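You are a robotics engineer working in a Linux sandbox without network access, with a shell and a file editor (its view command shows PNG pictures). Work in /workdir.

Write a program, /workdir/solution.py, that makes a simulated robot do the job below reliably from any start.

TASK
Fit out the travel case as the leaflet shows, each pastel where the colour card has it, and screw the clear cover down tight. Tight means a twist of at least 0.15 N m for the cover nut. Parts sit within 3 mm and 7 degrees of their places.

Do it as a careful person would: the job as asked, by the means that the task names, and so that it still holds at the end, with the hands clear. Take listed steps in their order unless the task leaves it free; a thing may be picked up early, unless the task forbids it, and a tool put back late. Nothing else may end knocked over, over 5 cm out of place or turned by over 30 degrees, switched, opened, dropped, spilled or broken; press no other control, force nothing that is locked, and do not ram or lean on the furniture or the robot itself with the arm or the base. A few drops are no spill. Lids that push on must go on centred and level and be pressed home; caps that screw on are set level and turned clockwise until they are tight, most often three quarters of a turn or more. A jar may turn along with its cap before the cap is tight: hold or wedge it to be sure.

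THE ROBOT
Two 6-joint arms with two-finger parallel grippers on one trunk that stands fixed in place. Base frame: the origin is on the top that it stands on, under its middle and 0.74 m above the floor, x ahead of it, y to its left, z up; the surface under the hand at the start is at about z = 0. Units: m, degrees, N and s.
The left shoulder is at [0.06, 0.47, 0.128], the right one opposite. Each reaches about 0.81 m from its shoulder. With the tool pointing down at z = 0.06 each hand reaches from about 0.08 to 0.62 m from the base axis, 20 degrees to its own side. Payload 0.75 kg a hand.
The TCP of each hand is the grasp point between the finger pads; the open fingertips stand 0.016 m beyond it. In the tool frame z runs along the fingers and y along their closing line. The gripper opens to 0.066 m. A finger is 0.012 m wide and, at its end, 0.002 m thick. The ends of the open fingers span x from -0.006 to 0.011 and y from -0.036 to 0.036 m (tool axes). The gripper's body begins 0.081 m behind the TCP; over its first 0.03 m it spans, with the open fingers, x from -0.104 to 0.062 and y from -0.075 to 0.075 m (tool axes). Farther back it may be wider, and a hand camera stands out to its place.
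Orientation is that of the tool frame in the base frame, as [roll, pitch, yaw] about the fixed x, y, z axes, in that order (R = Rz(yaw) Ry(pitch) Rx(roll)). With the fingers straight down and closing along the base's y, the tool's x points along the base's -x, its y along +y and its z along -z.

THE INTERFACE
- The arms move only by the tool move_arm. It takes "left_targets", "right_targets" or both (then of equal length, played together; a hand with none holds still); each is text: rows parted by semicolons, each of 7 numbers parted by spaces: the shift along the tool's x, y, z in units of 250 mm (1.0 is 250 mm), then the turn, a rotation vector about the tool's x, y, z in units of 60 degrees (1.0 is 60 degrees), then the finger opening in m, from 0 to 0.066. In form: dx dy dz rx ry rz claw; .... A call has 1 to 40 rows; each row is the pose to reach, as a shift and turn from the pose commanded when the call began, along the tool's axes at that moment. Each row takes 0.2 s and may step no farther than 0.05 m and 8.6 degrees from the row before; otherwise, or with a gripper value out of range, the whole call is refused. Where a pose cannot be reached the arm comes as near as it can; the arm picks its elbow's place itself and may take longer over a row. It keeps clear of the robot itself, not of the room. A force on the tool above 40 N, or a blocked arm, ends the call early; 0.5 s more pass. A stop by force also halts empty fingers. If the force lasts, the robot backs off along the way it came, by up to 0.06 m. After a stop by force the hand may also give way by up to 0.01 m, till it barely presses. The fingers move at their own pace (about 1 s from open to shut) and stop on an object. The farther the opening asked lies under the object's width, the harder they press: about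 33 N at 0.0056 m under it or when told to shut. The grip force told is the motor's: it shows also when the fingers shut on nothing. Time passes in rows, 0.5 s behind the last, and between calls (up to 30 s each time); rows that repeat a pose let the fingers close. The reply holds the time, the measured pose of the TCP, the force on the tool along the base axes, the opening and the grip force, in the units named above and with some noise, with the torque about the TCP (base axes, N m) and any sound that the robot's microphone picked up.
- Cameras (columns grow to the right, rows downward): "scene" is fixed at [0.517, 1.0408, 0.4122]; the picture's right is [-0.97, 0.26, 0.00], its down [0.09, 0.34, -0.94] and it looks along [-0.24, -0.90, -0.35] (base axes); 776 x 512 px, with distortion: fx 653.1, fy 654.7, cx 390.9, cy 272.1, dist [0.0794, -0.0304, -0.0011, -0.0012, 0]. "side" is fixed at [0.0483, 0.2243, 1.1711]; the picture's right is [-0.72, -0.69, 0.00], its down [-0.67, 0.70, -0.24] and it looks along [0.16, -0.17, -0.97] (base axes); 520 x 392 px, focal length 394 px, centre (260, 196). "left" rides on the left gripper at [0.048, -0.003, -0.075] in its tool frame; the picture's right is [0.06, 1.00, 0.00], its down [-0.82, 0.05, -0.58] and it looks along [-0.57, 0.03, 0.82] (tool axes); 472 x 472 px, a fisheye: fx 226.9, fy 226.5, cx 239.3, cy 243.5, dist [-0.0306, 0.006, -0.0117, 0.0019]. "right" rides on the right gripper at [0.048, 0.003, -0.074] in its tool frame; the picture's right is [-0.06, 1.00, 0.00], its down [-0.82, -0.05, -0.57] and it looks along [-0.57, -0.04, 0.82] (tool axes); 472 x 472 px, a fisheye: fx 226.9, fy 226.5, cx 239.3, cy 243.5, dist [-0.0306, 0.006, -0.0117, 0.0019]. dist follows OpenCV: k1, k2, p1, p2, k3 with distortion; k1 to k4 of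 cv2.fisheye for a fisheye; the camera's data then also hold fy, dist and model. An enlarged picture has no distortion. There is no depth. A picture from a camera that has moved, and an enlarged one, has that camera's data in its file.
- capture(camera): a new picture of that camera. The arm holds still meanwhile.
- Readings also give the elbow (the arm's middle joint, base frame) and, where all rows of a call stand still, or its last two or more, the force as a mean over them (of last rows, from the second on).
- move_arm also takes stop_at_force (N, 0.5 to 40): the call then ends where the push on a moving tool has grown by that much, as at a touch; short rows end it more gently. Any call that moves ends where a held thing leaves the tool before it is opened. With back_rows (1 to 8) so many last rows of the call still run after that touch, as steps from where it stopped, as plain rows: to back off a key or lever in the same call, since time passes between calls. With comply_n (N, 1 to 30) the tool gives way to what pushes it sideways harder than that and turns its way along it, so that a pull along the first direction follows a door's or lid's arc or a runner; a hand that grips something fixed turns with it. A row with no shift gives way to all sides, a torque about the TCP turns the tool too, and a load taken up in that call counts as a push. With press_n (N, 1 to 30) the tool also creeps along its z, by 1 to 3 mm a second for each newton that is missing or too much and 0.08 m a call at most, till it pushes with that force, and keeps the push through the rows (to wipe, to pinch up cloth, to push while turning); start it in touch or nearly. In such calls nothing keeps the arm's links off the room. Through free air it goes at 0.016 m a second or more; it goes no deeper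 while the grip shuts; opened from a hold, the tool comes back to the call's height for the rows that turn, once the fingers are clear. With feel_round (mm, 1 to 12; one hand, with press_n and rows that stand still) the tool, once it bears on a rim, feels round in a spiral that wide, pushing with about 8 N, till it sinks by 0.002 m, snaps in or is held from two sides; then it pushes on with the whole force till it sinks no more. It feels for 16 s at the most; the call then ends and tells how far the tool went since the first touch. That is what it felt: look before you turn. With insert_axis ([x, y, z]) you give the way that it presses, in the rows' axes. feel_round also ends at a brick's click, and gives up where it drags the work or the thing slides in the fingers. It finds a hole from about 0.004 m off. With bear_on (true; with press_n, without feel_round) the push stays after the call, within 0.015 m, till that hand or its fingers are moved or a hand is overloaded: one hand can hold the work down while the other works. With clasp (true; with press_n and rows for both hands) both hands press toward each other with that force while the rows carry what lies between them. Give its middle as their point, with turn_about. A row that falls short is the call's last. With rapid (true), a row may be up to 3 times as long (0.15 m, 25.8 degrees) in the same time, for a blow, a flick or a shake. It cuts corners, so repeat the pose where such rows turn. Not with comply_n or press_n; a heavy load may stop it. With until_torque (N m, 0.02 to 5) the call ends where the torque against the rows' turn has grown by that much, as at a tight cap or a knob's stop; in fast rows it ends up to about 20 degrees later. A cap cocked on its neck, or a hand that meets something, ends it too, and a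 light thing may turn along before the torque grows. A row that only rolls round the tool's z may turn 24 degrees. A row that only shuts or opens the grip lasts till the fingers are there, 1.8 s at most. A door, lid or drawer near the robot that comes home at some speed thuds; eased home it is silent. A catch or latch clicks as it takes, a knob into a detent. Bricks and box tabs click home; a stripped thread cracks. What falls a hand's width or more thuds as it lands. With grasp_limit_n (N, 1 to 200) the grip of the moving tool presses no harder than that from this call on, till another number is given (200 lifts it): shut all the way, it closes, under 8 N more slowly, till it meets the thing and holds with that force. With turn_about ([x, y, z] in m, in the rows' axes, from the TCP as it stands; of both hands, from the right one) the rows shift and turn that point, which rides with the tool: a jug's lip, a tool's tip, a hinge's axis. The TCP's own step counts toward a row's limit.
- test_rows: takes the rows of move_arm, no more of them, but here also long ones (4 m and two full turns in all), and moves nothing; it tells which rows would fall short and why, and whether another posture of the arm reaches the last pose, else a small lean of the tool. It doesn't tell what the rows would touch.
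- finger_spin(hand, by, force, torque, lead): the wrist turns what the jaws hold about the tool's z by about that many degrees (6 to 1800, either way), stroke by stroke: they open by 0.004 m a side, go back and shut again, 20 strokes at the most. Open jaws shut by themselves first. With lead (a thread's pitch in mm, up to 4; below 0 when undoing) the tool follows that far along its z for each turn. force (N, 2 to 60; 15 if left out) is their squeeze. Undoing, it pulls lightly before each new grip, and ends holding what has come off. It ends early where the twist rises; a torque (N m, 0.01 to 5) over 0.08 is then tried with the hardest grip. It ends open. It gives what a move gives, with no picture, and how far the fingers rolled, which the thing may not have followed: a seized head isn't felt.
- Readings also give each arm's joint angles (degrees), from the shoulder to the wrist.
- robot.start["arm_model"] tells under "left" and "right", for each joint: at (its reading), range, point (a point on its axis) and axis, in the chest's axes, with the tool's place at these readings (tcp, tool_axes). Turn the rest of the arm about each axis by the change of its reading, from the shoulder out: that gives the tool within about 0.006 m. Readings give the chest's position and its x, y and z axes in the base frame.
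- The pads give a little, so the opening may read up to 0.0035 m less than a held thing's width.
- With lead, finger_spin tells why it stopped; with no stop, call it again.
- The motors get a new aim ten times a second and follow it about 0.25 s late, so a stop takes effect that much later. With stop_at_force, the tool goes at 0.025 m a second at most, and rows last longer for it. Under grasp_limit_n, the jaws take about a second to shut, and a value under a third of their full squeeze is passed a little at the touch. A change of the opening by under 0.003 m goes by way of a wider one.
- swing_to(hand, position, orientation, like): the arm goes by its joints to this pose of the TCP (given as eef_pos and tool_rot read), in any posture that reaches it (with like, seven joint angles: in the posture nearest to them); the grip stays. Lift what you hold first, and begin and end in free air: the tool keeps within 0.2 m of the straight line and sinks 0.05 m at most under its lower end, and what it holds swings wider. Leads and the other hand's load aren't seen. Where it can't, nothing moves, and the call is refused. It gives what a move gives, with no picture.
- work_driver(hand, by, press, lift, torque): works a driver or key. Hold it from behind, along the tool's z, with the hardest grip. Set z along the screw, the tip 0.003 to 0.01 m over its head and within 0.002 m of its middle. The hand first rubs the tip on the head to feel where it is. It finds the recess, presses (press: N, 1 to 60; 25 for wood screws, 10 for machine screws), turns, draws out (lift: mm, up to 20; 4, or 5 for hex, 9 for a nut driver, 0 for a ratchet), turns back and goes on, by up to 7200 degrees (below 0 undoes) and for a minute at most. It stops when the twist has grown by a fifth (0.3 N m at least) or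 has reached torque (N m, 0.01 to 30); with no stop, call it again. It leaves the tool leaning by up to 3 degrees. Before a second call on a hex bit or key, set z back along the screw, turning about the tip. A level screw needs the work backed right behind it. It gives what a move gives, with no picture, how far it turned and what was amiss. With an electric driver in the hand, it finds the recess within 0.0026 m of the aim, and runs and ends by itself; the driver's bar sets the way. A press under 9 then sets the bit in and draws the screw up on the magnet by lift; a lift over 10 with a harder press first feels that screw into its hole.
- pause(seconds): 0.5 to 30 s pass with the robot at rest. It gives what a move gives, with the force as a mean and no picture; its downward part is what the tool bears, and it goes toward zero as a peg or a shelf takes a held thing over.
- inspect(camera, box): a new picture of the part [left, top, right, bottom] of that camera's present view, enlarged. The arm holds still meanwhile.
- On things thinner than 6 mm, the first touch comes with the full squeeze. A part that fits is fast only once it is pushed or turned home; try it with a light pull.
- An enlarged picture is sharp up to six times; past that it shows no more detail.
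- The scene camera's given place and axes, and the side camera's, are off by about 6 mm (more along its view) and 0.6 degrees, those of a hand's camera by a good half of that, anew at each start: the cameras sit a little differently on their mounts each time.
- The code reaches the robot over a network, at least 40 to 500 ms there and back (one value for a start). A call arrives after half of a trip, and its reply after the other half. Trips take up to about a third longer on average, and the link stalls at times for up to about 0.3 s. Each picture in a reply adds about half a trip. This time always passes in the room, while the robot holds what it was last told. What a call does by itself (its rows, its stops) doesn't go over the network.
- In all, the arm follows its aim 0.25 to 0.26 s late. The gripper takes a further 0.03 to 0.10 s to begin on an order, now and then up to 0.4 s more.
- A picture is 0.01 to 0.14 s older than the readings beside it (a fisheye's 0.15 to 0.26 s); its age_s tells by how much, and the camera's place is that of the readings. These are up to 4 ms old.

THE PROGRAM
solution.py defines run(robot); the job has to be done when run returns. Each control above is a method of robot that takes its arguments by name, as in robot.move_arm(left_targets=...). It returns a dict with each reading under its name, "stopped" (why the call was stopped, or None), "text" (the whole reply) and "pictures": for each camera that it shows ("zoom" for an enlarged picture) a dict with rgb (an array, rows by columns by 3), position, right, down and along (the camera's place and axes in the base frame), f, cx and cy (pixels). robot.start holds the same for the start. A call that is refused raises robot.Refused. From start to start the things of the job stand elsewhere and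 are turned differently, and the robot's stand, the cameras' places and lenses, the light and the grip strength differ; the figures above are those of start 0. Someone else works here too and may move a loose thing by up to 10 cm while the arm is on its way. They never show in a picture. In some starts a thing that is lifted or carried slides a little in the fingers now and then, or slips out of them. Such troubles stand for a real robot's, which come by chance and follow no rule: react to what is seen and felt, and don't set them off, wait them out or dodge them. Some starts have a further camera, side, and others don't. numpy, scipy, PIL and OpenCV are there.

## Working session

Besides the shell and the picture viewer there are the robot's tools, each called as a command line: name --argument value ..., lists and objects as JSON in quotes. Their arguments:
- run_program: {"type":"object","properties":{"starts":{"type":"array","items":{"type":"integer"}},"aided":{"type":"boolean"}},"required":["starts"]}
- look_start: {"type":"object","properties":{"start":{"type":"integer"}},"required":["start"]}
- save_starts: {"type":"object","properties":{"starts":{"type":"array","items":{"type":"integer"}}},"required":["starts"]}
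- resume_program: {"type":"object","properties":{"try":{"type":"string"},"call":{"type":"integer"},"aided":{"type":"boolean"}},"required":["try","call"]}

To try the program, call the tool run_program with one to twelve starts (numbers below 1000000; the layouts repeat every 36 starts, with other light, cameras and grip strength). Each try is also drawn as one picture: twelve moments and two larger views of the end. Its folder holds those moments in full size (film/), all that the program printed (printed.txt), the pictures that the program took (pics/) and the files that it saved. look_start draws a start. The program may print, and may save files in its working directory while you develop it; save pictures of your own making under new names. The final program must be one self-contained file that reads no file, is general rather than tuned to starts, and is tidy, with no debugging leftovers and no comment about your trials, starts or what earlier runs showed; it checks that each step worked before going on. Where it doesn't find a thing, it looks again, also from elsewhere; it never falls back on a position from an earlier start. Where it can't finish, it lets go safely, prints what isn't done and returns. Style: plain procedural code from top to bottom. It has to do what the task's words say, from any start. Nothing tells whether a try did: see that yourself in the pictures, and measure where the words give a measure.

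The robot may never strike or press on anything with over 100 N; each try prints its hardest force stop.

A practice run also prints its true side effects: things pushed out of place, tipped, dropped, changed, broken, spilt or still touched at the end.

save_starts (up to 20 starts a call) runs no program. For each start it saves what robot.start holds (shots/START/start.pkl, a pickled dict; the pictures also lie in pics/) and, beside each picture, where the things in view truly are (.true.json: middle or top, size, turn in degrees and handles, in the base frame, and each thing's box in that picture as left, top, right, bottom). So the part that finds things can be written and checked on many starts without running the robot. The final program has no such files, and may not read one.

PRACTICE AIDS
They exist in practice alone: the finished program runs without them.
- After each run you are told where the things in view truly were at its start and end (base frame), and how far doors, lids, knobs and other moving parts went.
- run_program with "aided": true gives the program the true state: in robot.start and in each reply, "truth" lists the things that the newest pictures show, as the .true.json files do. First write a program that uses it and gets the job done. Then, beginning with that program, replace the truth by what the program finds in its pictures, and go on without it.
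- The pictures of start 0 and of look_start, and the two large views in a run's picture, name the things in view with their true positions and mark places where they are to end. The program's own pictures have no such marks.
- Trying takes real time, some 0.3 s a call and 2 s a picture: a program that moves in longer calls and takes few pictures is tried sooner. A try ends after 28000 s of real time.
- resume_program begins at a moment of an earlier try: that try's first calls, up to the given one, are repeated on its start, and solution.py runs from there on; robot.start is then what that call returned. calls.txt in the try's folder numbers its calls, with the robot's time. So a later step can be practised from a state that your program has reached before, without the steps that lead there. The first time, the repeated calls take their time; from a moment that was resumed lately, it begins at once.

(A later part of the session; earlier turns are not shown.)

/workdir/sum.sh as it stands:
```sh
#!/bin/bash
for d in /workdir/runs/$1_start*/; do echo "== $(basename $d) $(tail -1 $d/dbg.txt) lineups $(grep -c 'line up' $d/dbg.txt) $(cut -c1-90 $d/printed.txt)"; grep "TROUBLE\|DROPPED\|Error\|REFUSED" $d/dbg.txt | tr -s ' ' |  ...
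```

run_program --starts '[47,55,56,61,65,69,78,79,81,82,84,85]'

```text
start 47: the program ran to its end; ended at 1693 s after 918 calls; force stops 0; side effects: none; picture: runs/038_start47/film.png
truly, at the start (base frame, m): case divider middle [0.196, 0.15, 0.015], turned 0.0 degrees; case divider middle [0.23, 0.15, 0.015], turned 0.0 degrees; case divider middle [0.264, 0.15, 0.015], turned 0.0 degrees; yellow half stick middle [0.245, -0.32, 0.008], turned 178.0 degrees; orange half stick middle [0.359, -0.073, 0.012], turned -123.0 degrees; red half stick middle [0.292, -0.125, 0.012], turned -74.0 degrees; pink half stick middle [0.154, -0.095, 0.008], turned 2.0 degrees; purple half stick middle [0.237, 0.0, 0.008], turned -134.0 degrees; blue half stick middle [0.515, -0.127, 0.008], turned 91.0 degrees; teal half stick middle [0.383, -0.163, 0.012], turned 176.0 degrees; green half stick middle [0.285, -0.19, 0.012], turned -111.0 degrees; brown half stick middle [0.499, -0.067, 0.008], turned -36.0 degrees; white half stick middle [0.52, 0.05, 0.008], turned -74.0 degrees; grey half stick middle [0.176, 0.013, 0.008], turned -60.0 degrees; black half stick middle [0.334, -0.332, 0.008], turned -129.0 degrees; clear case cover middle [0.302, 0.505, 0.011], turned -21.0 degrees
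truly, at the end (base frame, m): case divider middle [0.384, 0.085, 0.018], turned 90.0 degrees; case divider middle [0.384, 0.151, 0.018], turned 90.0 degrees; case divider middle [0.384, 0.217, 0.018], turned 90.0 degrees; yellow half stick middle [0.419, 0.249, 0.018], turned -90.0 degrees; orange half stick middle [0.384, 0.25, 0.018], turned -90.0 degrees; red half stick middle [0.351, 0.249, 0.018], turned -89.0 degrees; pink half stick middle [0.418, 0.183, 0.018], turned 90.0 degrees; purple half stick middle [0.384, 0.184, 0.018], turned -90.0 degrees; blue half stick middle [0.351, 0.183, 0.018], turned 90.0 degrees; teal half stick middle [0.419, 0.118, 0.018], turned -90.0 degrees; green half stick middle [0.384, 0.118, 0.018], turned -90.0 degrees; brown half stick middle [0.35, 0.118, 0.018], turned 90.0 degrees; white half stick middle [0.418, 0.052, 0.018], turned -90.0 degrees; grey half stick middle [0.385, 0.052, 0.018], turned -90.0 degrees; black half stick middle [0.35, 0.053, 0.018], turned -91.0 degrees; clear case cover middle [0.384, 0.151, 0.041], turned -90.0 degrees

start 55: the program ran to its end; ended at 1677 s after 896 calls; force stops 0; side effects: none; picture: runs/038_start55/film.png
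truly, at the start (base frame, m): case divider middle [0.146, 0.1, 0.015], turned 0.0 degrees; case divider middle [0.18, 0.1, 0.015], turned 0.0 degrees; case divider middle [0.214, 0.1, 0.015], turned 0.0 degrees; yellow half stick middle [0.469, -0.002, 0.008], turned 115.0 degrees; orange half stick middle [0.287, -0.12, 0.012], turned 48.0 degrees; red half stick middle [0.079, 0.07, 0.008], turned -178.0 degrees; pink half stick middle [0.128, -0.084, 0.008], turned 96.0 degrees; purple half stick middle [0.051, -0.136, 0.008], turned -9.0 degrees; blue half stick middle [0.453, -0.098, 0.008], turned 161.0 degrees; teal half stick middle [0.47, -0.356, 0.008], turned -77.0 degrees; green half stick middle [0.278, -0.412, 0.008], turned 153.0 degrees; brown half stick middle [0.186, -0.013, 0.008], turned -53.0 degrees; white half stick middle [0.214, -0.151, 0.012], turned -150.0 degrees; grey half stick middle [0.453, -0.24, 0.008], turned 170.0 degrees; black half stick middle [0.346, -0.138, 0.012], turned 15.0 degrees; clear case cover middle [0.356, 0.457, 0.011], turned -93.0 degrees
truly, at the end (base frame, m): case divider middle [0.337, 0.034, 0.018], turned 90.0 degrees; case divider middle [0.336, 0.1, 0.018], turned 90.0 degrees; case divider middle [0.336, 0.166, 0.018], turned 90.0 degrees; yellow half stick middle [0.37, 0.199, 0.018], turned -90.0 degrees; orange half stick middle [0.336, 0.199, 0.018], turned 90.0 degrees; red half stick middle [0.302, 0.199, 0.018], turned -90.0 degrees; pink half stick middle [0.37, 0.132, 0.018], turned 90.0 degrees; purple half stick middle [0.336, 0.133, 0.018], turned -90.0 degrees; blue half stick middle [0.303, 0.134, 0.018], turned -90.0 degrees; teal half stick middle [0.37, 0.068, 0.018], turned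 -89.0 degrees; green half stick middle [0.337, 0.068, 0.018], turned -91.0 degrees; brown half stick middle [0.303, 0.066, 0.018], turned -90.0 degrees; white half stick middle [0.371, 0.001, 0.018], turned -91.0 degrees; grey half stick middle [0.337, 0.001, 0.018], turned -90.0 degrees; black half stick middle [0.302, 0.001, 0.018], turned 90.0 degrees; clear case cover middle [0.337, 0.1, 0.041], turned -90.0 degrees

start 56: the program ran to its end; ended at 1554 s after 816 calls; force stops 0; side effects: none; picture: runs/038_start56/film.png
truly, at the start (base frame, m): case divider middle [0.196, 0.05, 0.015], turned 0.0 degrees; case divider middle [0.23, 0.05, 0.015], turned 0.0 degrees; case divider middle [0.264, 0.05, 0.015], turned 0.0 degrees; yellow half stick middle [0.269, -0.16, 0.012], turned 95.0 degrees; orange half stick middle [0.483, -0.272, 0.008], turned 115.0 degrees; red half stick middle [0.495, -0.344, 0.008], turned -149.0 degrees; pink half stick middle [0.496, -0.125, 0.008], turned -34.0 degrees; purple half stick middle [0.125, 0.038, 0.008], turned 85.0 degrees; blue half stick middle [0.556, -0.379, 0.008], turned -165.0 degrees; teal half stick middle [0.497, -0.184, 0.008], turned 145.0 degrees; green half stick middle [0.138, -0.247, 0.008], turned 94.0 degrees; brown half stick middle [0.22, -0.05, 0.008], turned -136.0 degrees; white half stick middle [0.506, -0.061, 0.008], turned -169.0 degrees; grey half stick middle [0.298, -0.466, 0.008], turned 16.0 degrees; black half stick middle [0.402, -0.267, 0.012], turned -135.0 degrees; clear case cover middle [0.363, 0.428, 0.011], turned -118.0 degrees
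truly, at the end (base frame, m): case divider middle [0.385, -0.017, 0.018], turned -90.0 degrees; case divider middle [0.385, 0.049, 0.018], turned 90.0 degrees; case divider middle [0.385, 0.115, 0.018], turned 90.0 degrees; yellow half stick middle [0.42, 0.147, 0.018], turned 90.0 degrees; orange half stick middle [0.385, 0.148, 0.018], turned 89.0 degrees; red half stick middle [0.351, 0.148, 0.018], turned -91.0 degrees; pink half stick middle [0.419, 0.083, 0.018], turned 89.0 degrees; purple half stick middle [0.385, 0.081, 0.018], turned 90.0 degrees; blue half stick middle [0.35, 0.081, 0.018], turned -90.0 degrees; teal half stick middle [0.418, 0.016, 0.018], turned -91.0 degrees; green half stick middle [0.384, 0.016, 0.018], turned 89.0 degrees; brown half stick middle [0.35, 0.015, 0.018], turned -90.0 degrees; white half stick middle [0.417, -0.051, 0.018], turned -91.0 degrees; grey half stick middle [0.385, -0.049, 0.018], turned 90.0 degrees; black half stick middle [0.35, -0.05, 0.018], turned -90.0 degrees; clear case cover middle [0.385, 0.049, 0.041], turned -90.0 degrees

start 61: the program ran to its end; ended at 1959 s after 936 calls; force stops 0; side effects: none; picture: runs/038_start61/film.png
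truly, at the start (base frame, m): case divider middle [0.146, 0.15, 0.015], turned 0.0 degrees; case divider middle [0.18, 0.15, 0.015], turned 0.0 degrees; case divider middle [0.214, 0.15, 0.015], turned 0.0 degrees; yellow half stick middle [0.446, 0.106, 0.008], turned 70.0 degrees; orange half stick middle [0.081, -0.326, 0.008], turned -112.0 degrees; red half stick middle [0.238, -0.168, 0.012], turned 30.0 degrees; pink half stick middle [0.338, -0.344, 0.008], turned -81.0 degrees; purple half stick middle [0.431, -0.203, 0.008], turned 52.0 degrees; blue half stick middle [0.224, -0.257, 0.012], turned -77.0 degrees; teal half stick middle [0.344, -0.202, 0.012], turned -26.0 degrees; green half stick middle [0.318, -0.067, 0.012], turned 117.0 degrees; brown half stick middle [0.454, -0.042, 0.008], turned 139.0 degrees; white half stick middle [0.46, -0.296, 0.008], turned 131.0 degrees; grey half stick middle [0.182, 0.061, 0.008], turned -173.0 degrees; black half stick middle [0.125, -0.177, 0.008], turned -110.0 degrees; clear case cover middle [0.251, 0.533, 0.011], turned -67.0 degrees
truly, at the end (base frame, m): case divider middle [0.335, 0.085, 0.018], turned 90.0 degrees; case divider middle [0.335, 0.151, 0.018], turned 90.0 degrees; case divider middle [0.336, 0.216, 0.018], turned 89.0 degrees; yellow half stick middle [0.37, 0.249, 0.018], turned 89.0 degrees; orange half stick middle [0.336, 0.249, 0.018], turned -90.0 degrees; red half stick middle [0.303, 0.249, 0.018], turned 90.0 degrees; pink half stick middle [0.37, 0.183, 0.018], turned -91.0 degrees; purple half stick middle [0.336, 0.183, 0.018], turned 90.0 degrees; blue half stick middle [0.302, 0.183, 0.018], turned -90.0 degrees; teal half stick middle [0.369, 0.117, 0.018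], turned -90.0 degrees; green half stick middle [0.334, 0.118, 0.018], turned 90.0 degrees; brown half stick middle [0.301, 0.118, 0.018], turned -90.0 degrees; white half stick middle [0.367, 0.052, 0.018], turned -90.0 degrees; grey half stick middle [0.335, 0.051, 0.018], turned 89.0 degrees; black half stick middle [0.3, 0.052, 0.018], turned -91.0 degrees; clear case cover middle [0.335, 0.151, 0.041], turned -90.0 degrees

start 65: the program ran to its end; ended at 2184 s after 1174 calls; force stops 0; side effects: none; picture: runs/038_start65/film.png
truly, at the start (base frame, m): case divider middle [0.196, 0.1, 0.015], turned 0.0 degrees; case divider middle [0.23, 0.1, 0.015], turned 0.0 degrees; case divider middle [0.264, 0.1, 0.015], turned 0.0 degrees; yellow half stick middle [0.079, -0.091, 0.008], turned -54.0 degrees; orange half stick middle [0.396, -0.343, 0.008], turned -1.0 degrees; red half stick middle [0.415, -0.155, 0.012], turned 20.0 degrees; pink half stick middle [0.124, -0.272, 0.008], turned -116.0 degrees; purple half stick middle [0.335, -0.299, 0.012], turned -53.0 degrees; blue half stick middle [0.328, -0.436, 0.008], turned 113.0 degrees; teal half stick middle [0.191, -0.353, 0.008], turned -142.0 degrees; green half stick middle [0.225, -0.123, 0.008], turned 106.0 degrees; brown half stick middle [0.293, -0.106, 0.012], turned 32.0 degrees; white half stick middle [0.33, -0.209, 0.012], turned 42.0 degrees; grey half stick middle [0.501, -0.373, 0.008], turned -113.0 degrees; black half stick middle [0.507, -0.192, 0.008], turned -91.0 degrees; clear case cover middle [0.375, 0.459, 0.011], turned -122.0 degrees
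truly, at the end (base frame, m): case divider middle [0.386, 0.035, 0.018], turned 90.0 degrees; case divider middle [0.387, 0.101, 0.018], turned 90.0 degrees; case divider middle [0.386, 0.167, 0.018], turned 90.0 degrees; yellow half stick middle [0.421, 0.2, 0.018], turned -90.0 degrees; orange half stick middle [0.387, 0.199, 0.018], turned 90.0 degrees; red half stick middle [0.353, 0.199, 0.018], turned 90.0 degrees; pink half stick middle [0.421, 0.133, 0.018], turned -90.0 degrees; purple half stick middle [0.386, 0.134, 0.018], turned -90.0 degrees; blue half stick middle [0.352, 0.134, 0.018], turned 90.0 degrees; teal half stick middle [0.42, 0.068, 0.018], turned -90.0 degrees; green half stick middle [0.386, 0.069, 0.018], turned 89.0 degrees; brown half stick middle [0.352, 0.069, 0.018], turned 89.0 degrees; white half stick middle [0.42, 0.003, 0.018], turned 90.0 degrees; grey half stick middle [0.386, 0.001, 0.018], turned -90.0 degrees; black half stick middle [0.351, 0.001, 0.018], turned -90.0 degrees; clear case cover middle [0.386, 0.1, 0.041], turned -90.0 degrees

start 69: the program ran to its end; ended at 1932 s after 927 calls; force stops 0; side effects: none; picture: runs/038_start69/film.png
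truly, at the start (base frame, m): case divider middle [0.196, 0.1, 0.015], turned 0.0 degrees; case divider middle [0.23, 0.1, 0.015], turned 0.0 degrees; case divider middle [0.264, 0.1, 0.015], turned 0.0 degrees; yellow half stick middle [0.503, -0.091, 0.008], turned -7.0 degrees; orange half stick middle [0.49, -0.405, 0.008], turned -144.0 degrees; red half stick middle [0.504, -0.313, 0.008], turned -179.0 degrees; pink half stick middle [0.436, -0.081, 0.008], turned 180.0 degrees; purple half stick middle [0.126, -0.139, 0.008], turned 14.0 degrees; blue half stick middle [0.248, -0.37, 0.008], turned 18.0 degrees; teal half stick middle [0.051, -0.133, 0.008], turned 25.0 degrees; green half stick middle [0.411, -0.298, 0.012], turned 104.0 degrees; brown half stick middle [0.107, 0.03, 0.008], turned -87.0 degrees; white half stick middle [0.499, 0.123, 0.008], turned 84.0 degrees; grey half stick middle [0.303, -0.116, 0.012], turned 49.0 degrees; black half stick middle [0.322, -0.278, 0.012], turned -179.0 degrees; clear case cover middle [0.324, 0.432, 0.011], turned -159.0 degrees
truly, at the end (base frame, m): case divider middle [0.387, 0.035, 0.018], turned 90.0 degrees; case divider middle [0.387, 0.101, 0.018], turned 90.0 degrees; case divider middle [0.386, 0.167, 0.018], turned 90.0 degrees; yellow half stick middle [0.421, 0.199, 0.018], turned 90.0 degrees; orange half stick middle [0.386, 0.2, 0.018], turned -90.0 degrees; red half stick middle [0.352, 0.2, 0.018], turned -90.0 degrees; pink half stick middle [0.421, 0.133, 0.018], turned -90.0 degrees; purple half stick middle [0.386, 0.134, 0.018], turned 90.0 degrees; blue half stick middle [0.352, 0.134, 0.018], turned 90.0 degrees; teal half stick middle [0.421, 0.068, 0.018], turned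 91.0 degrees; green half stick middle [0.387, 0.068, 0.018], turned -90.0 degrees; brown half stick middle [0.353, 0.067, 0.018], turned -90.0 degrees; white half stick middle [0.421, 0.003, 0.018], turned 89.0 degrees; grey half stick middle [0.386, 0.003, 0.018], turned 90.0 degrees; black half stick middle [0.353, 0.003, 0.018], turned -89.0 degrees; clear case cover middle [0.386, 0.101, 0.041], turned -90.0 degrees

start 78: the program ran to its end; ended at 2047 s after 943 calls; force stops 0; side effects: none; picture: runs/038_start78/film.png
truly, at the start (base frame, m): case divider middle [0.196, 0.0, 0.015], turned 0.0 degrees; case divider middle [0.23, 0.0, 0.015], turned 0.0 degrees; case divider middle [0.264, 0.0, 0.015], turned 0.0 degrees; yellow half stick middle [0.425, -0.325, 0.012], turned -77.0 degrees; orange half stick middle [0.421, -0.524, 0.008], turned -35.0 degrees; red half stick middle [0.204, -0.145, 0.008], turned 17.0 degrees; pink half stick middle [0.512, -0.176, 0.008], turned 42.0 degrees; purple half stick middle [0.358, -0.404, 0.012], turned -105.0 degrees; blue half stick middle [0.526, -0.254, 0.008], turned -90.0 degrees; teal half stick middle [0.54, -0.465, 0.008], turned 98.0 degrees; green half stick middle [0.501, -0.351, 0.008], turned 111.0 degrees; brown half stick middle [0.174, -0.204, 0.008], turned 93.0 degrees; white half stick middle [0.381, -0.249, 0.012], turned -88.0 degrees; grey half stick middle [0.371, -0.312, 0.012], turned -74.0 degrees; black half stick middle [0.264, -0.404, 0.012], turned 80.0 degrees; clear case cover middle [0.268, 0.294, 0.011], turned 168.0 degrees
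truly, at the end (base frame, m): case divider middle [0.386, -0.065, 0.018], turned -90.0 degrees; case divider middle [0.385, 0.0, 0.018], turned 90.0 degrees; case divider middle [0.385, 0.066, 0.018], turned 90.0 degrees; yellow half stick middle [0.419, 0.1, 0.018], turned -89.0 degrees; orange half stick middle [0.385, 0.1, 0.018], turned -90.0 degrees; red half stick middle [0.352, 0.1, 0.018], turned -90.0 degrees; pink half stick middle [0.42, 0.035, 0.018], turned 90.0 degrees; purple half stick middle [0.385, 0.033, 0.018], turned -90.0 degrees; blue half stick middle [0.351, 0.033, 0.018], turned 90.0 degrees; teal half stick middle [0.42, -0.032, 0.018], turned 90.0 degrees; green half stick middle [0.386, -0.031, 0.018], turned -89.0 degrees; brown half stick middle [0.352, -0.033, 0.018], turned 90.0 degrees; white half stick middle [0.42, -0.098, 0.018], turned -89.0 degrees; grey half stick middle [0.385, -0.099, 0.018], turned -90.0 degrees; black half stick middle [0.352, -0.099, 0.018], turned -90.0 degrees; clear case cover middle [0.386, -0.001, 0.041], turned -90.0 degrees

start 79: the program ran to its end; ended at 1888 s after 941 calls; force stops 0; side effects: none; picture: runs/038_start79/film.png
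truly, at the start (base frame, m): case divider middle [0.196, 0.1, 0.015], turned 0.0 degrees; case divider middle [0.23, 0.1, 0.015], turned 0.0 degrees; case divider middle [0.264, 0.1, 0.015], turned 0.0 degrees; yellow half stick middle [0.276, -0.214, 0.012], turned -25.0 degrees; orange half stick middle [0.429, -0.399, 0.008], turned -158.0 degrees; red half stick middle [0.26, -0.396, 0.008], turned 71.0 degrees; pink half stick middle [0.549, -0.071, 0.008], turned 123.0 degrees; purple half stick middle [0.191, -0.026, 0.008], turned 55.0 degrees; blue half stick middle [0.103, -0.083, 0.008], turned 169.0 degrees; teal half stick middle [0.347, -0.2, 0.012], turned -177.0 degrees; green half stick middle [0.174, -0.106, 0.008], turned -102.0 degrees; brown half stick middle [0.096, -0.214, 0.008], turned 137.0 degrees; white half stick middle [0.465, -0.098, 0.008], turned -113.0 degrees; grey half stick middle [0.144, 0.254, 0.008], turned -156.0 degrees; black half stick middle [0.54, -0.305, 0.008], turned -167.0 degrees; clear case cover middle [0.309, 0.458, 0.011], turned 119.0 degrees
truly, at the end (base frame, m): case divider middle [0.384, 0.034, 0.018], turned 90.0 degrees; case divider middle [0.384, 0.101, 0.018], turned 90.0 degrees; case divider middle [0.385, 0.166, 0.018], turned 90.0 degrees; yellow half stick middle [0.419, 0.2, 0.018], turned -90.0 degrees; orange half stick middle [0.385, 0.2, 0.018], turned -90.0 degrees; red half stick middle [0.351, 0.2, 0.018], turned 90.0 degrees; pink half stick middle [0.419, 0.132, 0.018], turned 90.0 degrees; purple half stick middle [0.385, 0.133, 0.018], turned 90.0 degrees; blue half stick middle [0.351, 0.133, 0.018], turned 89.0 degrees; teal half stick middle [0.418, 0.068, 0.018], turned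 90.0 degrees; green half stick middle [0.383, 0.069, 0.018], turned -90.0 degrees; brown half stick middle [0.35, 0.068, 0.018], turned -91.0 degrees; white half stick middle [0.417, 0.002, 0.018], turned -90.0 degrees; grey half stick middle [0.383, 0.002, 0.018], turned -90.0 degrees; black half stick middle [0.349, 0.002, 0.018], turned -91.0 degrees; clear case cover middle [0.384, 0.102, 0.041], turned 90.0 degrees

start 81: the program ran to its end; ended at 1772 s after 963 calls; force stops 0; side effects: none; picture: runs/038_start81/film.png
truly, at the start (base frame, m): case divider middle [0.146, 0.1, 0.015], turned 0.0 degrees; case divider middle [0.18, 0.1, 0.015], turned 0.0 degrees; case divider middle [0.214, 0.1, 0.015], turned 0.0 degrees; yellow half stick middle [0.423, -0.38, 0.008], turned 153.0 degrees; orange half stick middle [0.271, -0.27, 0.012], turned 103.0 degrees; red half stick middle [0.258, -0.198, 0.012], turned -93.0 degrees; pink half stick middle [0.069, -0.11, 0.008], turned -139.0 degrees; purple half stick middle [0.36, -0.238, 0.012], turned -104.0 degrees; blue half stick middle [0.047, -0.23, 0.008], turned 40.0 degrees; teal half stick middle [0.353, -0.408, 0.008], turned -80.0 degrees; green half stick middle [0.164, -0.068, 0.008], turned -170.0 degrees; brown half stick middle [0.37, -0.142, 0.012], turned -71.0 degrees; white half stick middle [0.282, -0.406, 0.008], turned 25.0 degrees; grey half stick middle [0.464, -0.099, 0.008], turned 12.0 degrees; black half stick middle [0.447, -0.19, 0.008], turned 20.0 degrees; clear case cover middle [0.32, 0.363, 0.011], turned -172.0 degrees
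truly, at the end (base frame, m): case divider middle [0.336, 0.033, 0.018], turned 90.0 degrees; case divider middle [0.336, 0.098, 0.018], turned 90.0 degrees; case divider middle [0.336, 0.165, 0.018], turned 90.0 degrees; yellow half stick middle [0.37, 0.197, 0.018], turned 90.0 degrees; orange half stick middle [0.336, 0.198, 0.018], turned 90.0 degrees; red half stick middle [0.302, 0.198, 0.018], turned -90.0 degrees; pink half stick middle [0.37, 0.133, 0.018], turned -90.0 degrees; purple half stick middle [0.336, 0.133, 0.018], turned 90.0 degrees; blue half stick middle [0.302, 0.133, 0.018], turned -90.0 degrees; teal half stick middle [0.371, 0.065, 0.018], turned 90.0 degrees; green half stick middle [0.337, 0.066, 0.018], turned 90.0 degrees; brown half stick middle [0.302, 0.067, 0.018], turned -90.0 degrees; white half stick middle [0.371, 0.0, 0.018], turned 90.0 degrees; grey half stick middle [0.337, 0.0, 0.018], turned 90.0 degrees; black half stick middle [0.302, 0.0, 0.018], turned 90.0 degrees; clear case cover middle [0.336, 0.099, 0.041], turned -90.0 degrees

start 82: the program ran to its end; ended at 1900 s after 961 calls; force stops 0; side effects: none; picture: runs/038_start82/film.png
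truly, at the start (base frame, m): case divider middle [0.146, 0.1, 0.015], turned 0.0 degrees; case divider middle [0.18, 0.1, 0.015], turned 0.0 degrees; case divider middle [0.214, 0.1, 0.015], turned 0.0 degrees; yellow half stick middle [0.028, -0.135, 0.008], turned -8.0 degrees; orange half stick middle [0.462, -0.126, 0.008], turned 67.0 degrees; red half stick middle [0.417, -0.319, 0.008], turned 110.0 degrees; pink half stick middle [0.246, -0.127, 0.012], turned -92.0 degrees; purple half stick middle [0.286, -0.306, 0.012], turned 92.0 degrees; blue half stick middle [0.309, -0.124, 0.012], turned 84.0 degrees; teal half stick middle [0.242, -0.194, 0.012], turned 3.0 degrees; green half stick middle [0.105, -0.282, 0.008], turned 18.0 degrees; brown half stick middle [0.456, -0.05, 0.008], turned 58.0 degrees; white half stick middle [0.186, -0.059, 0.008], turned 6.0 degrees; grey half stick middle [0.084, 0.075, 0.008], turned 71.0 degrees; black half stick middle [0.153, -0.128, 0.008], turned 46.0 degrees; clear case cover middle [0.24, 0.473, 0.011], turned -110.0 degrees
truly, at the end (base frame, m): case divider middle [0.336, 0.035, 0.018], turned 90.0 degrees; case divider middle [0.335, 0.101, 0.018], turned 90.0 degrees; case divider middle [0.335, 0.167, 0.018], turned 90.0 degrees; yellow half stick middle [0.369, 0.199, 0.018], turned -89.0 degrees; orange half stick middle [0.335, 0.2, 0.018], turned 91.0 degrees; red half stick middle [0.301, 0.2, 0.018], turned 90.0 degrees; pink half stick middle [0.37, 0.133, 0.018], turned -90.0 degrees; purple half stick middle [0.336, 0.135, 0.018], turned -90.0 degrees; blue half stick middle [0.301, 0.134, 0.018], turned 90.0 degrees; teal half stick middle [0.369, 0.069, 0.018], turned 90.0 degrees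; green half stick middle [0.335, 0.068, 0.018], turned -90.0 degrees; brown half stick middle [0.302, 0.068, 0.018], turned 89.0 degrees; white half stick middle [0.37, 0.002, 0.018], turned 90.0 degrees; grey half stick middle [0.335, 0.002, 0.018], turned 90.0 degrees; black half stick middle [0.302, 0.003, 0.018], turned 90.0 degrees; clear case cover middle [0.336, 0.101, 0.041], turned -90.0 degrees

start 84: the program ran to its end; ended at 2134 s after 1129 calls; force stops 0; side effects: none; picture: runs/038_start84/film.png
truly, at the start (base frame, m): case divider middle [0.196, 0.1, 0.015], turned 0.0 degrees; case divider middle [0.23, 0.1, 0.015], turned 0.0 degrees; case divider middle [0.264, 0.1, 0.015], turned 0.0 degrees; yellow half stick middle [0.135, -0.235, 0.008], turned -141.0 degrees; orange half stick middle [0.215, -0.246, 0.008], turned 78.0 degrees; red half stick middle [0.104, -0.038, 0.008], turned -58.0 degrees; pink half stick middle [0.481, -0.248, 0.008], turned -28.0 degrees; purple half stick middle [0.208, -0.089, 0.008], turned -169.0 degrees; blue half stick middle [0.471, -0.326, 0.008], turned 41.0 degrees; teal half stick middle [0.194, -0.376, 0.008], turned 49.0 degrees; green half stick middle [0.31, -0.378, 0.008], turned 105.0 degrees; brown half stick middle [0.128, 0.065, 0.008], turned -73.0 degrees; white half stick middle [0.394, -0.407, 0.008], turned -66.0 degrees; grey half stick middle [0.486, -0.183, 0.008], turned -50.0 degrees; black half stick middle [0.137, -0.13, 0.008], turned 96.0 degrees; clear case cover middle [0.292, 0.37, 0.011], turned -175.0 degrees
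truly, at the end (base frame, m): case divider middle [0.385, 0.033, 0.018], turned 90.0 degrees; case divider middle [0.385, 0.099, 0.018], turned 90.0 degrees; case divider middle [0.386, 0.165, 0.018], turned 90.0 degrees; yellow half stick middle [0.42, 0.197, 0.018], turned -90.0 degrees; orange half stick middle [0.386, 0.197, 0.018], turned 90.0 degrees; red half stick middle [0.351, 0.198, 0.018], turned -91.0 degrees; pink half stick middle [0.419, 0.131, 0.018], turned -90.0 degrees; purple half stick middle [0.385, 0.132, 0.018], turned -90.0 degrees; blue half stick middle [0.352, 0.132, 0.018], turned 90.0 degrees; teal half stick middle [0.419, 0.065, 0.018], turned 90.0 degrees; green half stick middle [0.386, 0.067, 0.018], turned -90.0 degrees; brown half stick middle [0.351, 0.066, 0.018], turned -90.0 degrees; white half stick middle [0.418, 0.0, 0.018], turned -90.0 degrees; grey half stick middle [0.385, 0.001, 0.018], turned 90.0 degrees; black half stick middle [0.35, 0.0, 0.018], turned 90.0 degrees; clear case cover middle [0.384, 0.1, 0.041], turned -90.0 degrees

start 85: the program ran to its end; ended at 1823 s after 966 calls; force stops 0; side effects: none; picture: runs/038_start85/film.png
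truly, at the start (base frame, m): case divider middle [0.196, 0.1, 0.015], turned 0.0 degrees; case divider middle [0.23, 0.1, 0.015], turned 0.0 degrees; case divider middle [0.264, 0.1, 0.015], turned 0.0 degrees; yellow half stick middle [0.492, -0.247, 0.008], turned -100.0 degrees; orange half stick middle [0.207, -0.149, 0.008], turned -14.0 degrees; red half stick middle [0.505, 0.025, 0.008], turned -157.0 degrees; pink half stick middle [0.335, -0.131, 0.012], turned 163.0 degrees; purple half stick middle [0.156, -0.348, 0.008], turned -156.0 degrees; blue half stick middle [0.493, -0.131, 0.008], turned -103.0 degrees; teal half stick middle [0.504, -0.392, 0.008], turned -8.0 degrees; green half stick middle [0.413, -0.305, 0.012], turned 156.0 degrees; brown half stick middle [0.434, -0.382, 0.008], turned -83.0 degrees; white half stick middle [0.099, -0.038, 0.008], turned 121.0 degrees; grey half stick middle [0.129, -0.119, 0.008], turned -28.0 degrees; black half stick middle [0.322, -0.413, 0.008], turned -11.0 degrees; clear case cover middle [0.37, 0.482, 0.011], turned -100.0 degrees
truly, at the end (base frame, m): case divider middle [0.386, 0.035, 0.018], turned 90.0 degrees; case divider middle [0.386, 0.101, 0.018], turned 90.0 degrees; case divider middle [0.386, 0.167, 0.018], turned 90.0 degrees; yellow half stick middle [0.421, 0.2, 0.018], turned -90.0 degrees; orange half stick middle [0.387, 0.2, 0.018], turned -89.0 degrees; red half stick middle [0.352, 0.199, 0.018], turned -90.0 degrees; pink half stick middle [0.42, 0.133, 0.018], turned 90.0 degrees; purple half stick middle [0.387, 0.133, 0.018], turned -90.0 degrees; blue half stick middle [0.353, 0.133, 0.018], turned -91.0 degrees; teal half stick middle [0.421, 0.068, 0.018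], turned 90.0 degrees; green half stick middle [0.386, 0.068, 0.018], turned 90.0 degrees; brown half stick middle [0.352, 0.069, 0.018], turned -90.0 degrees; white half stick middle [0.42, 0.003, 0.018], turned 90.0 degrees; grey half stick middle [0.385, 0.002, 0.018], turned -90.0 degrees; black half stick middle [0.352, 0.003, 0.018], turned 90.0 degrees; clear case cover middle [0.386, 0.101, 0.041], turned -90.0 degrees
```

```bash
cd /workdir; ./sum.sh 038 10; grep -h TWISTS runs/038_*/dbg.txt | awk '{print $3,$4}' | tr '\n' ';'
```

```text
== 038_start47 918 real time 1256 cpu 66 lineups 19 
166 TROUBLE not seated
== 038_start55 896 real time 1278 cpu 68 lineups 18 
276 TROUBLE the pastel is not where it was
== 038_start56 816 real time 1181 cpu 60 lineups 18 
== 038_start61 936 real time 1390 cpu 70 lineups 18 
201 TROUBLE the fingers missed the pastel
== 038_start65 1174 real time 1594 cpu 73 lineups 18 
175 TROUBLE the pastel is not where it was
== 038_start69 927 real time 1371 cpu 60 lineups 18 
== 038_start78 943 real time 1445 cpu 75 lineups 20 
328 TROUBLE the fingers missed the pastel
550 TROUBLE the fingers don't get around the pastel
592 TROUBLE the fingers don't get around the pastel
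== 038_start79 941 real time 1430 cpu 60 lineups 21 
687 TROUBLE not seated
== 038_start81 963 real time 1393 cpu 59 lineups 18 
== 038_start82 961 real time 1403 cpu 69 lineups 19 
163 TROUBLE not seated
240 TROUBLE the pastel is not where it was
== 038_start84 1129 real time 1538 cpu 70 lineups 22 
128 TROUBLE not seated
663 TROUBLE the pastel is not where it was
== 038_start85 966 real time 1373 cpu 63 lineups 20 
29.0 0.27;29.3 0.26;26.6 0.24;27.1 0.26;26.8 0.22;27.5 0.27;32.9 0.26;33.2 0.29;33.0 0.2;33.1 0.27;33.5 0.27;21.1 0.16;20.9 0.18;21.3 0.2;20.6 0.22;21.3 0.23;20.5 0.23;21.8 0.14;21.1 0.15;21.3 0.19;20.5 0.19;21.0 0.19;20.7 0.19;21.0 0.2;21.7 0.21;20.8 0.24;21.0 0.24;21.0 0.24;21.1 0.24;26.7 0.24;27.4 0.26;26.0 0.23;27.1 0.22;27.1 0.26;33.2 0.26;32.6 0.3;30.1 0.25;30.4 0.25;30.2 0.27;29.7 0.15;30.0 0.28;20.9 0.2;21.2 0.2;20.8 0.21;21.2 0.21;21.3 0.23;21.0 0.23;20.9 0.11;21.1 0.15;20.7 0.17;20.5 0.18;21.5 0.22;21.1 0.24;33.1 0.26;33.5 0.25;32.8 0.26;23.7 0.18;23.4 0.18;24.4 0.24;23.8 0.25;23.4 0.25;24.1 0.26;24.3 0.18;24.2 0.18;23.6 0.2;24.4 0.22;24.0 0.22;24.0 0.24;21.8 0.2;21.2 0.22;21.6 0.27;22.1 0.2;21.7 0.21;22.2 0.26;
```

```bash
cd /workdir && show(){ awk -v a=$2 -v b=$3 '$1>=a && $1<=b' runs/038_start$1/dbg.txt | grep -v "follow\|travel" | tr -s ' ' | cut -c1-150; echo; }; show 47 135 166; show 82 135 163; show 84 95 128
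```

```text
135 lower [ 0.03 0.07 -0.92] 0.16 1.93 -9.1
136 lower [-0.17 -0.04 0.48] 0.16 2.24 -10.5
137 width 0.0038
140 fit#38 case 617 0.91 [ 0.3 -0.38 0.19 0.13 -0.16 0.11]
143 fit#39 sidecase 794 0.86 [ 0.02 0.39 0.06 -0.02 0.1 -0.12]
144 fit#40 held divider 274 0.86 [ 0.2 -0.21 -0.36 0.01 0.63 0.04]
144 fit#41 held divider 274 0.86 [ 0.2 -0.21 -0.36 0.01 0.63 0.04]
144 line up [-1.25 -0.87 37.9 0.39 0.81 0.24]
144 lower [ -1.13 -0.79 -37.9 ] -0.23 1.72 14.9
145 lower [ 1.18 -0.15 -30.18] -0.46 1.98 7.2
146 lower [ 0.87 0.24 -27.98] -0.46 1.84 5.0
147 lower [ -0.22 0.8 -26.42] 0.14 1.95 3.4
148 lower [ 0.43 -0.35 -23.65] 0.13 1.55 0.7
149 lower [ 0.29 -0.62 -23.75] 0.13 -0.47 0.7
150 lower [ -0.01 -0.12 -23.95] 0.13 0.55 0.9
151 lower [ 0.44 -0.68 -21.32] 0.12 1.08 -1.7
152 lower [ -0.12 0.15 -20.49] 0.12 1.05 -2.5
153 lower [ -0.48 0.28 -17.26] 0.12 2.44 -5.7
154 lower [ -0.14 0.51 -13.32] 0.01 2.5 -9.7
155 lower [-0.4 0.28 -9.4 ] 0.1 1.68 -13.6
156 lower [-0.5 0.07 -5. ] 0.09 1.43 -18.0
157 lower [-0.6 0.16 -2.2 ] 0.09 2.14 -20.8
158 lower [-0.36 0.37 -0.92] 0.09 2.28 -22.1
159 lower [-0.36 0.36 -0.52] 0.08 3.56 -22.5
160 lower [-0.12 0.6 0.21] 0.09 6.63 -23.2
160 LEFT divider -0.2
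166 fit#42 case 708 0.83 [ 0.42 -0.7 0.59 0.09 -0.06 0.14]
166 fit#43 case 506 0.88 [ 0.38 1.27 0.32 -0.39 0.14 -0.11]
166 fit#44 seated divider[0.91, 0.95] 298 0.95 [-4.76 -0.15 1.93 -1.24 -0.14 -0.14]
166 fit#45 seated divider[0.91, 0.95] 298 0.95 [-4.76 -0.15 1.93 -1.24 -0.14 -0.14]
166 SEAT divider 0.95 [-4.76 -0.15 1.93 -1.24 -0.14 -0.14]
166 TROUBLE not seated
166 PLAN divider 3 0.9 inf

136 fit#37 case 626 0.9 [ 0.31 -0.1 0.19 0.16 -0.64 0.14]
139 fit#38 sidecase 793 0.83 [ 0.15 0.33 1.38 0.07 0.79 -0.11]
140 fit#39 held divider 249 0.75 [ 0.65 -0.17 -0.97 0.02 0.52 0.13]
140 fit#40 held divider 249 0.75 [ 0.65 -0.17 -0.97 0.02 0.52 0.13]
140 line up [-2.47 -2.66 36.97 0.35 0.13 0.36]
140 lower [ -2.06 -2.56 -37. ] -0.36 1.88 14.0
141 lower [ 4.15 -0.67 -27.65] 0.13 0.45 4.7
142 lower [ -1.15 1.35 -28.39] 0.26 -0.73 5.4
143 lower [ -0.92 0.86 -26.69] 0.25 0.63 3.7
144 lower [ 0.29 0.72 -25.07] 0.25 0.21 2.1
145 lower [ 0.63 0.08 -24.37] 0.25 0.27 1.4
146 lower [ 1.09 -0.67 -21.45] -0.16 0.07 -1.5
147 lower [ -0.27 -0.17 -21.47] -0.27 0.83 -1.5
148 lower [ -0.31 -0. -21.47] -0.57 1.36 -1.5
149 lower [ -0.21 0.1 -21.27] -0.57 6.37 -1.7
150 lower [ -0.11 0.1 -21.27] -0.58 3.84 -1.7
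151 lower [ -0.16 0.15 -21.07] -0.58 7.79 -1.9
152 lower [ -0.27 0.3 -20.48] -0.58 2.79 -2.5
153 lower [ -0.09 -0.13 -15.36] -0.61 2.73 -7.6
154 lower [ -0.37 -0.41 -11.27] -0.73 2.79 -11.7
155 lower [ 0.07 -0.29 -7.96] -0.74 2.28 -15.0
156 lower [ 0.3 -0.19 -5.26] -0.64 4.56 -17.7
156 LEFT divider 5.3
163 fit#41 case 702 0.9 [ 0.39 -0.6 -0.02 0.13 -0.7 0.13]
163 fit#42 case 491 0.87 [ 0.23 1.39 0.51 -0.24 -0.14 -0.11]
163 fit#43 seated divider[0.57, 0.99] 274 0.99 [ 0.63 0.19 7.64 0.76 -4.31 0.13]
163 fit#44 seated divider[0.57, 0.99] 274 0.99 [ 0.63 0.19 7.64 0.76 -4.31 0.13]
163 SEAT divider 0.99 [ 0.63 0.19 7.64 0.76 -4.31 0.13]
163 TROUBLE not seated
163 PLAN divider 3 0.6 inf

95 lower [-0.7 -0.25 -4.55] 0.08 1.96 -5.5
96 lower [-0.09 -0.9 -1.37] -0.04 1.8 -8.6
97 lower [-0.52 -0.37 -0.66] 0.01 0.3 -9.3
98 lower [-0.28 0.39 0.4 ] -0.09 0.49 -10.4
99 width 0.0041
102 fit#27 case 706 0.9 [ 0.61 -0.06 0.25 0.29 -0.47 0.08]
105 fit#28 sidecase 808 0.8 [-1.46 0.24 -0.02 -0.26 0.5 -0.19]
106 fit#29 held divider 304 0.71 [ 0.48 -0.14 -0.09 0.01 0.97 0.08]
106 fit#30 held divider 304 0.71 [ 0.48 -0.14 -0.09 0.01 0.97 0.08]
106 line up [ 0.07 -0.82 36.06 0.45 0.56 0.07]
106 lower [ 0.38 -0.63 -36.07] -0.06 1.41 13.1
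107 lower [ -0.38 -0.64 -31.96] -0.3 1.98 9.0
108 lower [ 1.11 0.02 -27.27] -0.05 1.12 4.3
109 lower [ 1.34 -0.16 -25.99] 0.54 1.25 3.0
110 lower [ -0.63 1.1 -25.91] 0.29 -0.08 2.9
111 lower [ 0.12 0.17 -24.13] 0.26 0.6 1.1
112 lower [ -0.57 -0.29 -22.75] -0.26 0.64 -0.2
113 lower [ 0.15 -0.65 -21.95] -0.88 0.98 -1.1
114 lower [ -0.19 -0.15 -21.09] -0.9 3.28 -1.9
115 lower [ -0.63 -0.15 -19.23] -0.83 3.36 -3.8
116 lower [ -0.51 -0.31 -15.27] -0.89 2.57 -7.7
117 lower [ -0.41 -0.46 -11.19] -0.93 2.61 -11.8
118 lower [-0.26 -0.39 -7.48] -0.96 2.73 -15.5
119 lower [-0.36 -0.27 -5.55] -0.99 5.5 -17.4
120 lower [-0.36 -0.18 -5.26] -0.99 5.05 -17.7
121 lower [-0.25 -0.23 -5.05] -1.0 3.57 -18.0
122 lower [-0.19 0.01 -3.75] -1.01 7.08 -19.2
122 LEFT divider 3.8
128 fit#31 case 820 0.88 [ 0.49 0.04 0.11 0.28 -0.41 0.14]
128 fit#32 case 779 0.92 [ 0.13 0.27 0.31 0.19 -0.18 0.08]
128 fit#33 seated divider[0.68, 0.94] 276 0.94 [ 0.69 0.18 4.98 -0.03 -4.1 -0.06]
128 fit#34 seated divider[0.68, 0.94] 276 0.94 [ 0.69 0.18 4.98 -0.03 -4.1 -0.06]
128 SEAT divider 0.94 [ 0.69 0.18 4.98 -0.03 -4.1 -0.06]
128 TROUBLE not seated
128 PLAN divider 2 0.6 inf
```

```bash
cd /workdir && show(){ awk -v a=$2 -v b=$3 '$1>=a && $1<=b' runs/038_start$1/dbg.txt | grep -v "follow\|travel" | tr -s ' ' | cut -c1-150; echo; }; show 78 315 328;  show 78 538 640; show 79 655 687; show 61 190 201
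```

```text
316 fit#69 case 636 0.81 [-0.45 0.13 0.66 -0.23 0.21 0.06]
316 fit#70 case 609 0.91 [-0.38 0.2 0.45 -0.12 0.44 0.14]
316 fit#71 seated pastel[0.91, 0.68] 124 0.91 [-0.34 -0.22 0.31 0.02 0.01 0.6 ]
316 fit#72 seated pastel[0.91, 0.68] 124 0.91 [-0.34 -0.22 0.31 0.02 0.01 0.6 ]
316 SEAT pastel 0.91 [-0.34 -0.22 0.31 0.02 0.01 0.6 ]
316 PLAN pastel 1 of bay 2 1.3 inf
319 fit#73 pastel 71 0.93 [ 0.04 0.54 -0.11 -0.02 -0.05 0.09]
319 evidence 1.23 [0.26 0.42 0.91]
320 lower [ -0.12 -0.09 -22.28] -0.11 1.96 12.3
321 lower [ 0.29 0.26 -17.1 ] -0.04 2.27 7.1
322 lower [ -0.13 0.24 -13.63] 0.1 1.94 3.6
323 lower [-0.32 0.23 -9.42] 0.44 1.91 -0.6
324 lower [-0.02 0.57 -5.23] 0.59 2.37 -4.8
325 lower [-0.18 0.18 -2.25] 0.64 1.93 -7.7
326 lower [0.53 0.41 0.34] 0.58 1.79 -10.3
327 width 0.0
328 TROUBLE the fingers missed the pastel

542 fit#114 case 557 0.8 [0.7 0.43 0.04 0.06 0.31 0.1 ]
542 fit#115 case 596 0.87 [ 0.83 0.56 0.08 0.36 -0.17 0.31]
542 fit#116 seated pastel[0.94, 0.66] 124 0.94 [ 0.04 -0.24 0.41 -0.21 0.2 0.05]
542 fit#117 seated pastel[0.94, 0.66] 124 0.94 [ 0.04 -0.24 0.41 -0.21 0.2 0.05]
542 SEAT pastel 0.94 [ 0.04 -0.24 0.41 -0.21 0.2 0.05]
542 PLAN pastel 1 of bay 4 0.7 inf
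544 fit#118 pastel 71 0.63 [ 0.51 -0.59 -0.04 0.01 -0.01 0.3 ]
544 evidence 0.93 [0.3 0.28 0.27]
545 lower [ -0.73 -0.27 -22.11] 0.33 2.0 12.1
546 lower [ -0.25 0.07 -17.03] 0.01 1.9 7.0
547 lower [ -0.34 0.38 -12.94] -0.02 2.02 2.9
548 lower [-0.39 0.43 -9.96] 0.14 5.12 -0.0
549 lower [-0.4 0.26 -9.85] 0.24 6.45 -0.1
550 lower [-0.3 0.16 -9.85] 0.24 4.73 -0.1
550 TROUBLE the fingers don't get around the pastel
584 fit#119 pastel 96 0.52 [-2.39 -0.7 -0.36 0. -0. 3.62]
584 evidence 0.82 [1.73 1.7 1.67]
584 fit#120 pastel 96 0.47 [ 7.95 0.45 0.31 -0. 0. -0.21]
584 evidence 0.77 [1.58 1.56 1.54]
584 cover score 434 101
584 STOCK missing [] [('nut', 1.52), ('pastel', 0.95), ('pastel', 0.89)] 11
584 PLAN pastel 1 of bay 4 0.7 inf
586 fit#121 pastel 71 0.69 [ 0.54 -0.36 -0.05 0.01 -0. 0.31]
586 evidence 0.99 [0.28 0.27 0.27]
587 lower [ 0.14 -0.18 -22.23] 0.26 2.34 12.2
588 lower [ 0.28 0.01 -17.36] -0.05 2.2 7.4
589 lower [ 0.34 0.26 -12.77] -0.17 2.22 2.8
590 lower [-0.54 0.05 -9.49] -0.21 5.67 -0.5
591 lower [-0.42 -0.05 -9.49] -0.12 3.79 -0.5
592 lower [-4.08 0.02 -9.18] 0.09 17.62 -0.8
592 TROUBLE the fingers don't get around the pastel
626 fit#122 pastel 82 0.32 [ 5.01 0.52 0.31 -0. 0. 1.84]
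626 evidence 0.62 [1.58 1.57 1.56]
626 fit#123 pastel 96 0.58 [-0.59 -0.01 -0.14 0. 0. 2.42]
626 evidence 0.87 [1.72 1.73 1.68]
626 cover score 458 95
626 STOCK missing [] [('nut', 1.51), ('pastel', 1.2), ('pastel', 0.89)] 12
626 PLAN pastel 1 of bay 4 2.2 inf
628 fit#124 pastel 71 0.83 [-0.13 -0.37 0.23 0.02 -0.07 0.16]
628 evidence 1.13 [0.27 0.26 0.3 ]
629 lower [ 0.47 -0.22 -22.26] 0.02 2.2 12.3
630 lower [ 0.02 -0.02 -17.12] -0.21 2.22 7.1
631 lower [ -0.45 -0.06 -13.88] -0.15 2.02 3.9
632 lower [ 0.05 0.35 -9.15] 0.12 2.25 -0.9
633 lower [-0.05 -0.02 -4.92] 0.21 2.24 -5.1
634 lower [-0.28 -0.13 -2.37] 0.35 2.05 -7.6
635 lower [ 0.31 0.5 -1.38] 0.36 2.18 -8.6
636 lower [0.24 0.13 0.09] 0.45 2.46 -10.1
637 width 0.016
640 fit#125 case 448 0.68 [ 1.99 0.34 0.49 0.14 -0.39 -0.06]
640 fit#126 held pastel 47 0.64 [ 0.31 -0.01 0.57 -0. 0.1 -0.04]
640 line up [ 2.34 -1.68 25.65 -0.27 -0.18 0.38]
640 lower [ 1.84 2.41 -25.64] -0.38 1.82 19.6

655 lower [ 1.36 -0.56 -22.9 ] 0.01 1.83 12.9
656 lower [ 0.25 -0.49 -16.93] 0.04 1.79 6.9
657 lower [ -1.09 -0.13 -12.9 ] -0.04 2.1 2.9
658 lower [ 0.36 0.02 -9.9 ] -0.03 2.29 -0.1
659 lower [-0.02 -0.11 -5.58] -0.01 2.25 -4.4
660 lower [-0.23 1.02 -2.87] 0.0 2.32 -7.1
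661 lower [-0.31 0.95 -0.36] 0.21 2.1 -9.6
662 width 0.022
662 draw clear [0. 0.] 0 35
666 fit#145 case 513 0.68 [ 0.97 -0.67 0.41 -0.22 -0.28 0.06]
667 fit#146 held cover 74 0.9 [ 0.31 0.78 1.27 -0.2 0.11 0.44]
667 line up [-0.31 2.9 31.42 0.07 -0.21 0.55]
667 lower [ 3.05 0.21 -31.4 ] -0.55 -0.38 14.4
668 lower [ 0.39 -1.72 -25.15] -0.04 -0.38 8.2
669 lower [ -0.47 -0.89 -21.84] -0.04 -1.94 4.8
670 lower [ -1.48 0.33 -21.68] -0.04 -0.43 4.7
671 lower [ -1.04 0.12 -20.08] -0.03 -0.66 3.1
672 lower [ 0.14 -0.19 -17.69] -0.12 -0.53 0.7
673 lower [ 0.68 -0.5 -15.2 ] -0.11 -0.64 -1.8
674 lower [ 0.2 0.31 -14.74] -0.1 -0.3 -2.3
675 lower [ -0.04 0.18 -10.4 ] 0.02 0.19 -6.6
676 lower [ 0.79 -0.95 -6.62] 0.03 0.39 -10.4
677 lower [ 0.72 -0.68 -2.43] -0.06 0.26 -14.6
678 lower [-0.64 0.92 -2.09] 0.03 -0.36 -14.9
679 lower [-0.74 0.92 -2.09] 0.03 1.34 -14.9
680 lower [-0.66 0.98 -0.77] -0.06 2.61 -16.2
681 lower [-0.66 0.98 -0.77] -0.06 2.27 -16.2
682 lower [-0.72 1.04 -0.74] -0.06 4.46 -16.3
682 LEFT cover 0.7
687 fit#147 case 548 0.67 [ 1.05 -0.55 0.32 -0.21 -0.23 0.05]
687 fit#148 case 612 0.64 [ 1.29 -0.52 0.14 -0.28 -0.11 -0.03]
687 fit#149 seated cover[0.84, 0.5] 234 0.84 [-1.66 -2.02 0.26 -0.3 -0.43 -0.13]
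687 fit#150 seated cover[0.84, 0.5] 234 0.84 [-1.66 -2.02 0.26 -0.3 -0.43 -0.13]
687 SEAT cover 0.84 [-1.66 -2.02 0.26 -0.3 -0.43 -0.13]
687 TROUBLE not seated
687 PLAN the cover 0.0 inf

192 fit#44 pastel 71 0.83 [-0.92 0.15 -0.73 0. 0. -0.3 ]
192 evidence 1.13 [0.88 0.25 0.29]
193 lower [ -0.13 -0.93 -21.92] 0.09 2.04 11.9
194 lower [ -0.46 -0.49 -17.53] 0.17 2.25 7.5
195 lower [ -0.16 -0.17 -13.73] -0.05 2.06 3.7
196 lower [-0.28 -0.03 -9.22] -0.17 1.85 -0.8
197 lower [-0.31 0.44 -5.73] -0.09 2.02 -4.3
198 lower [ 0.17 -0.58 -2.41] -0.1 2.06 -7.6
199 lower [ 0.34 -1.06 0.47] -0.08 -0.37 -10.5
200 width 0.0
201 TROUBLE the fingers missed the pastel
```

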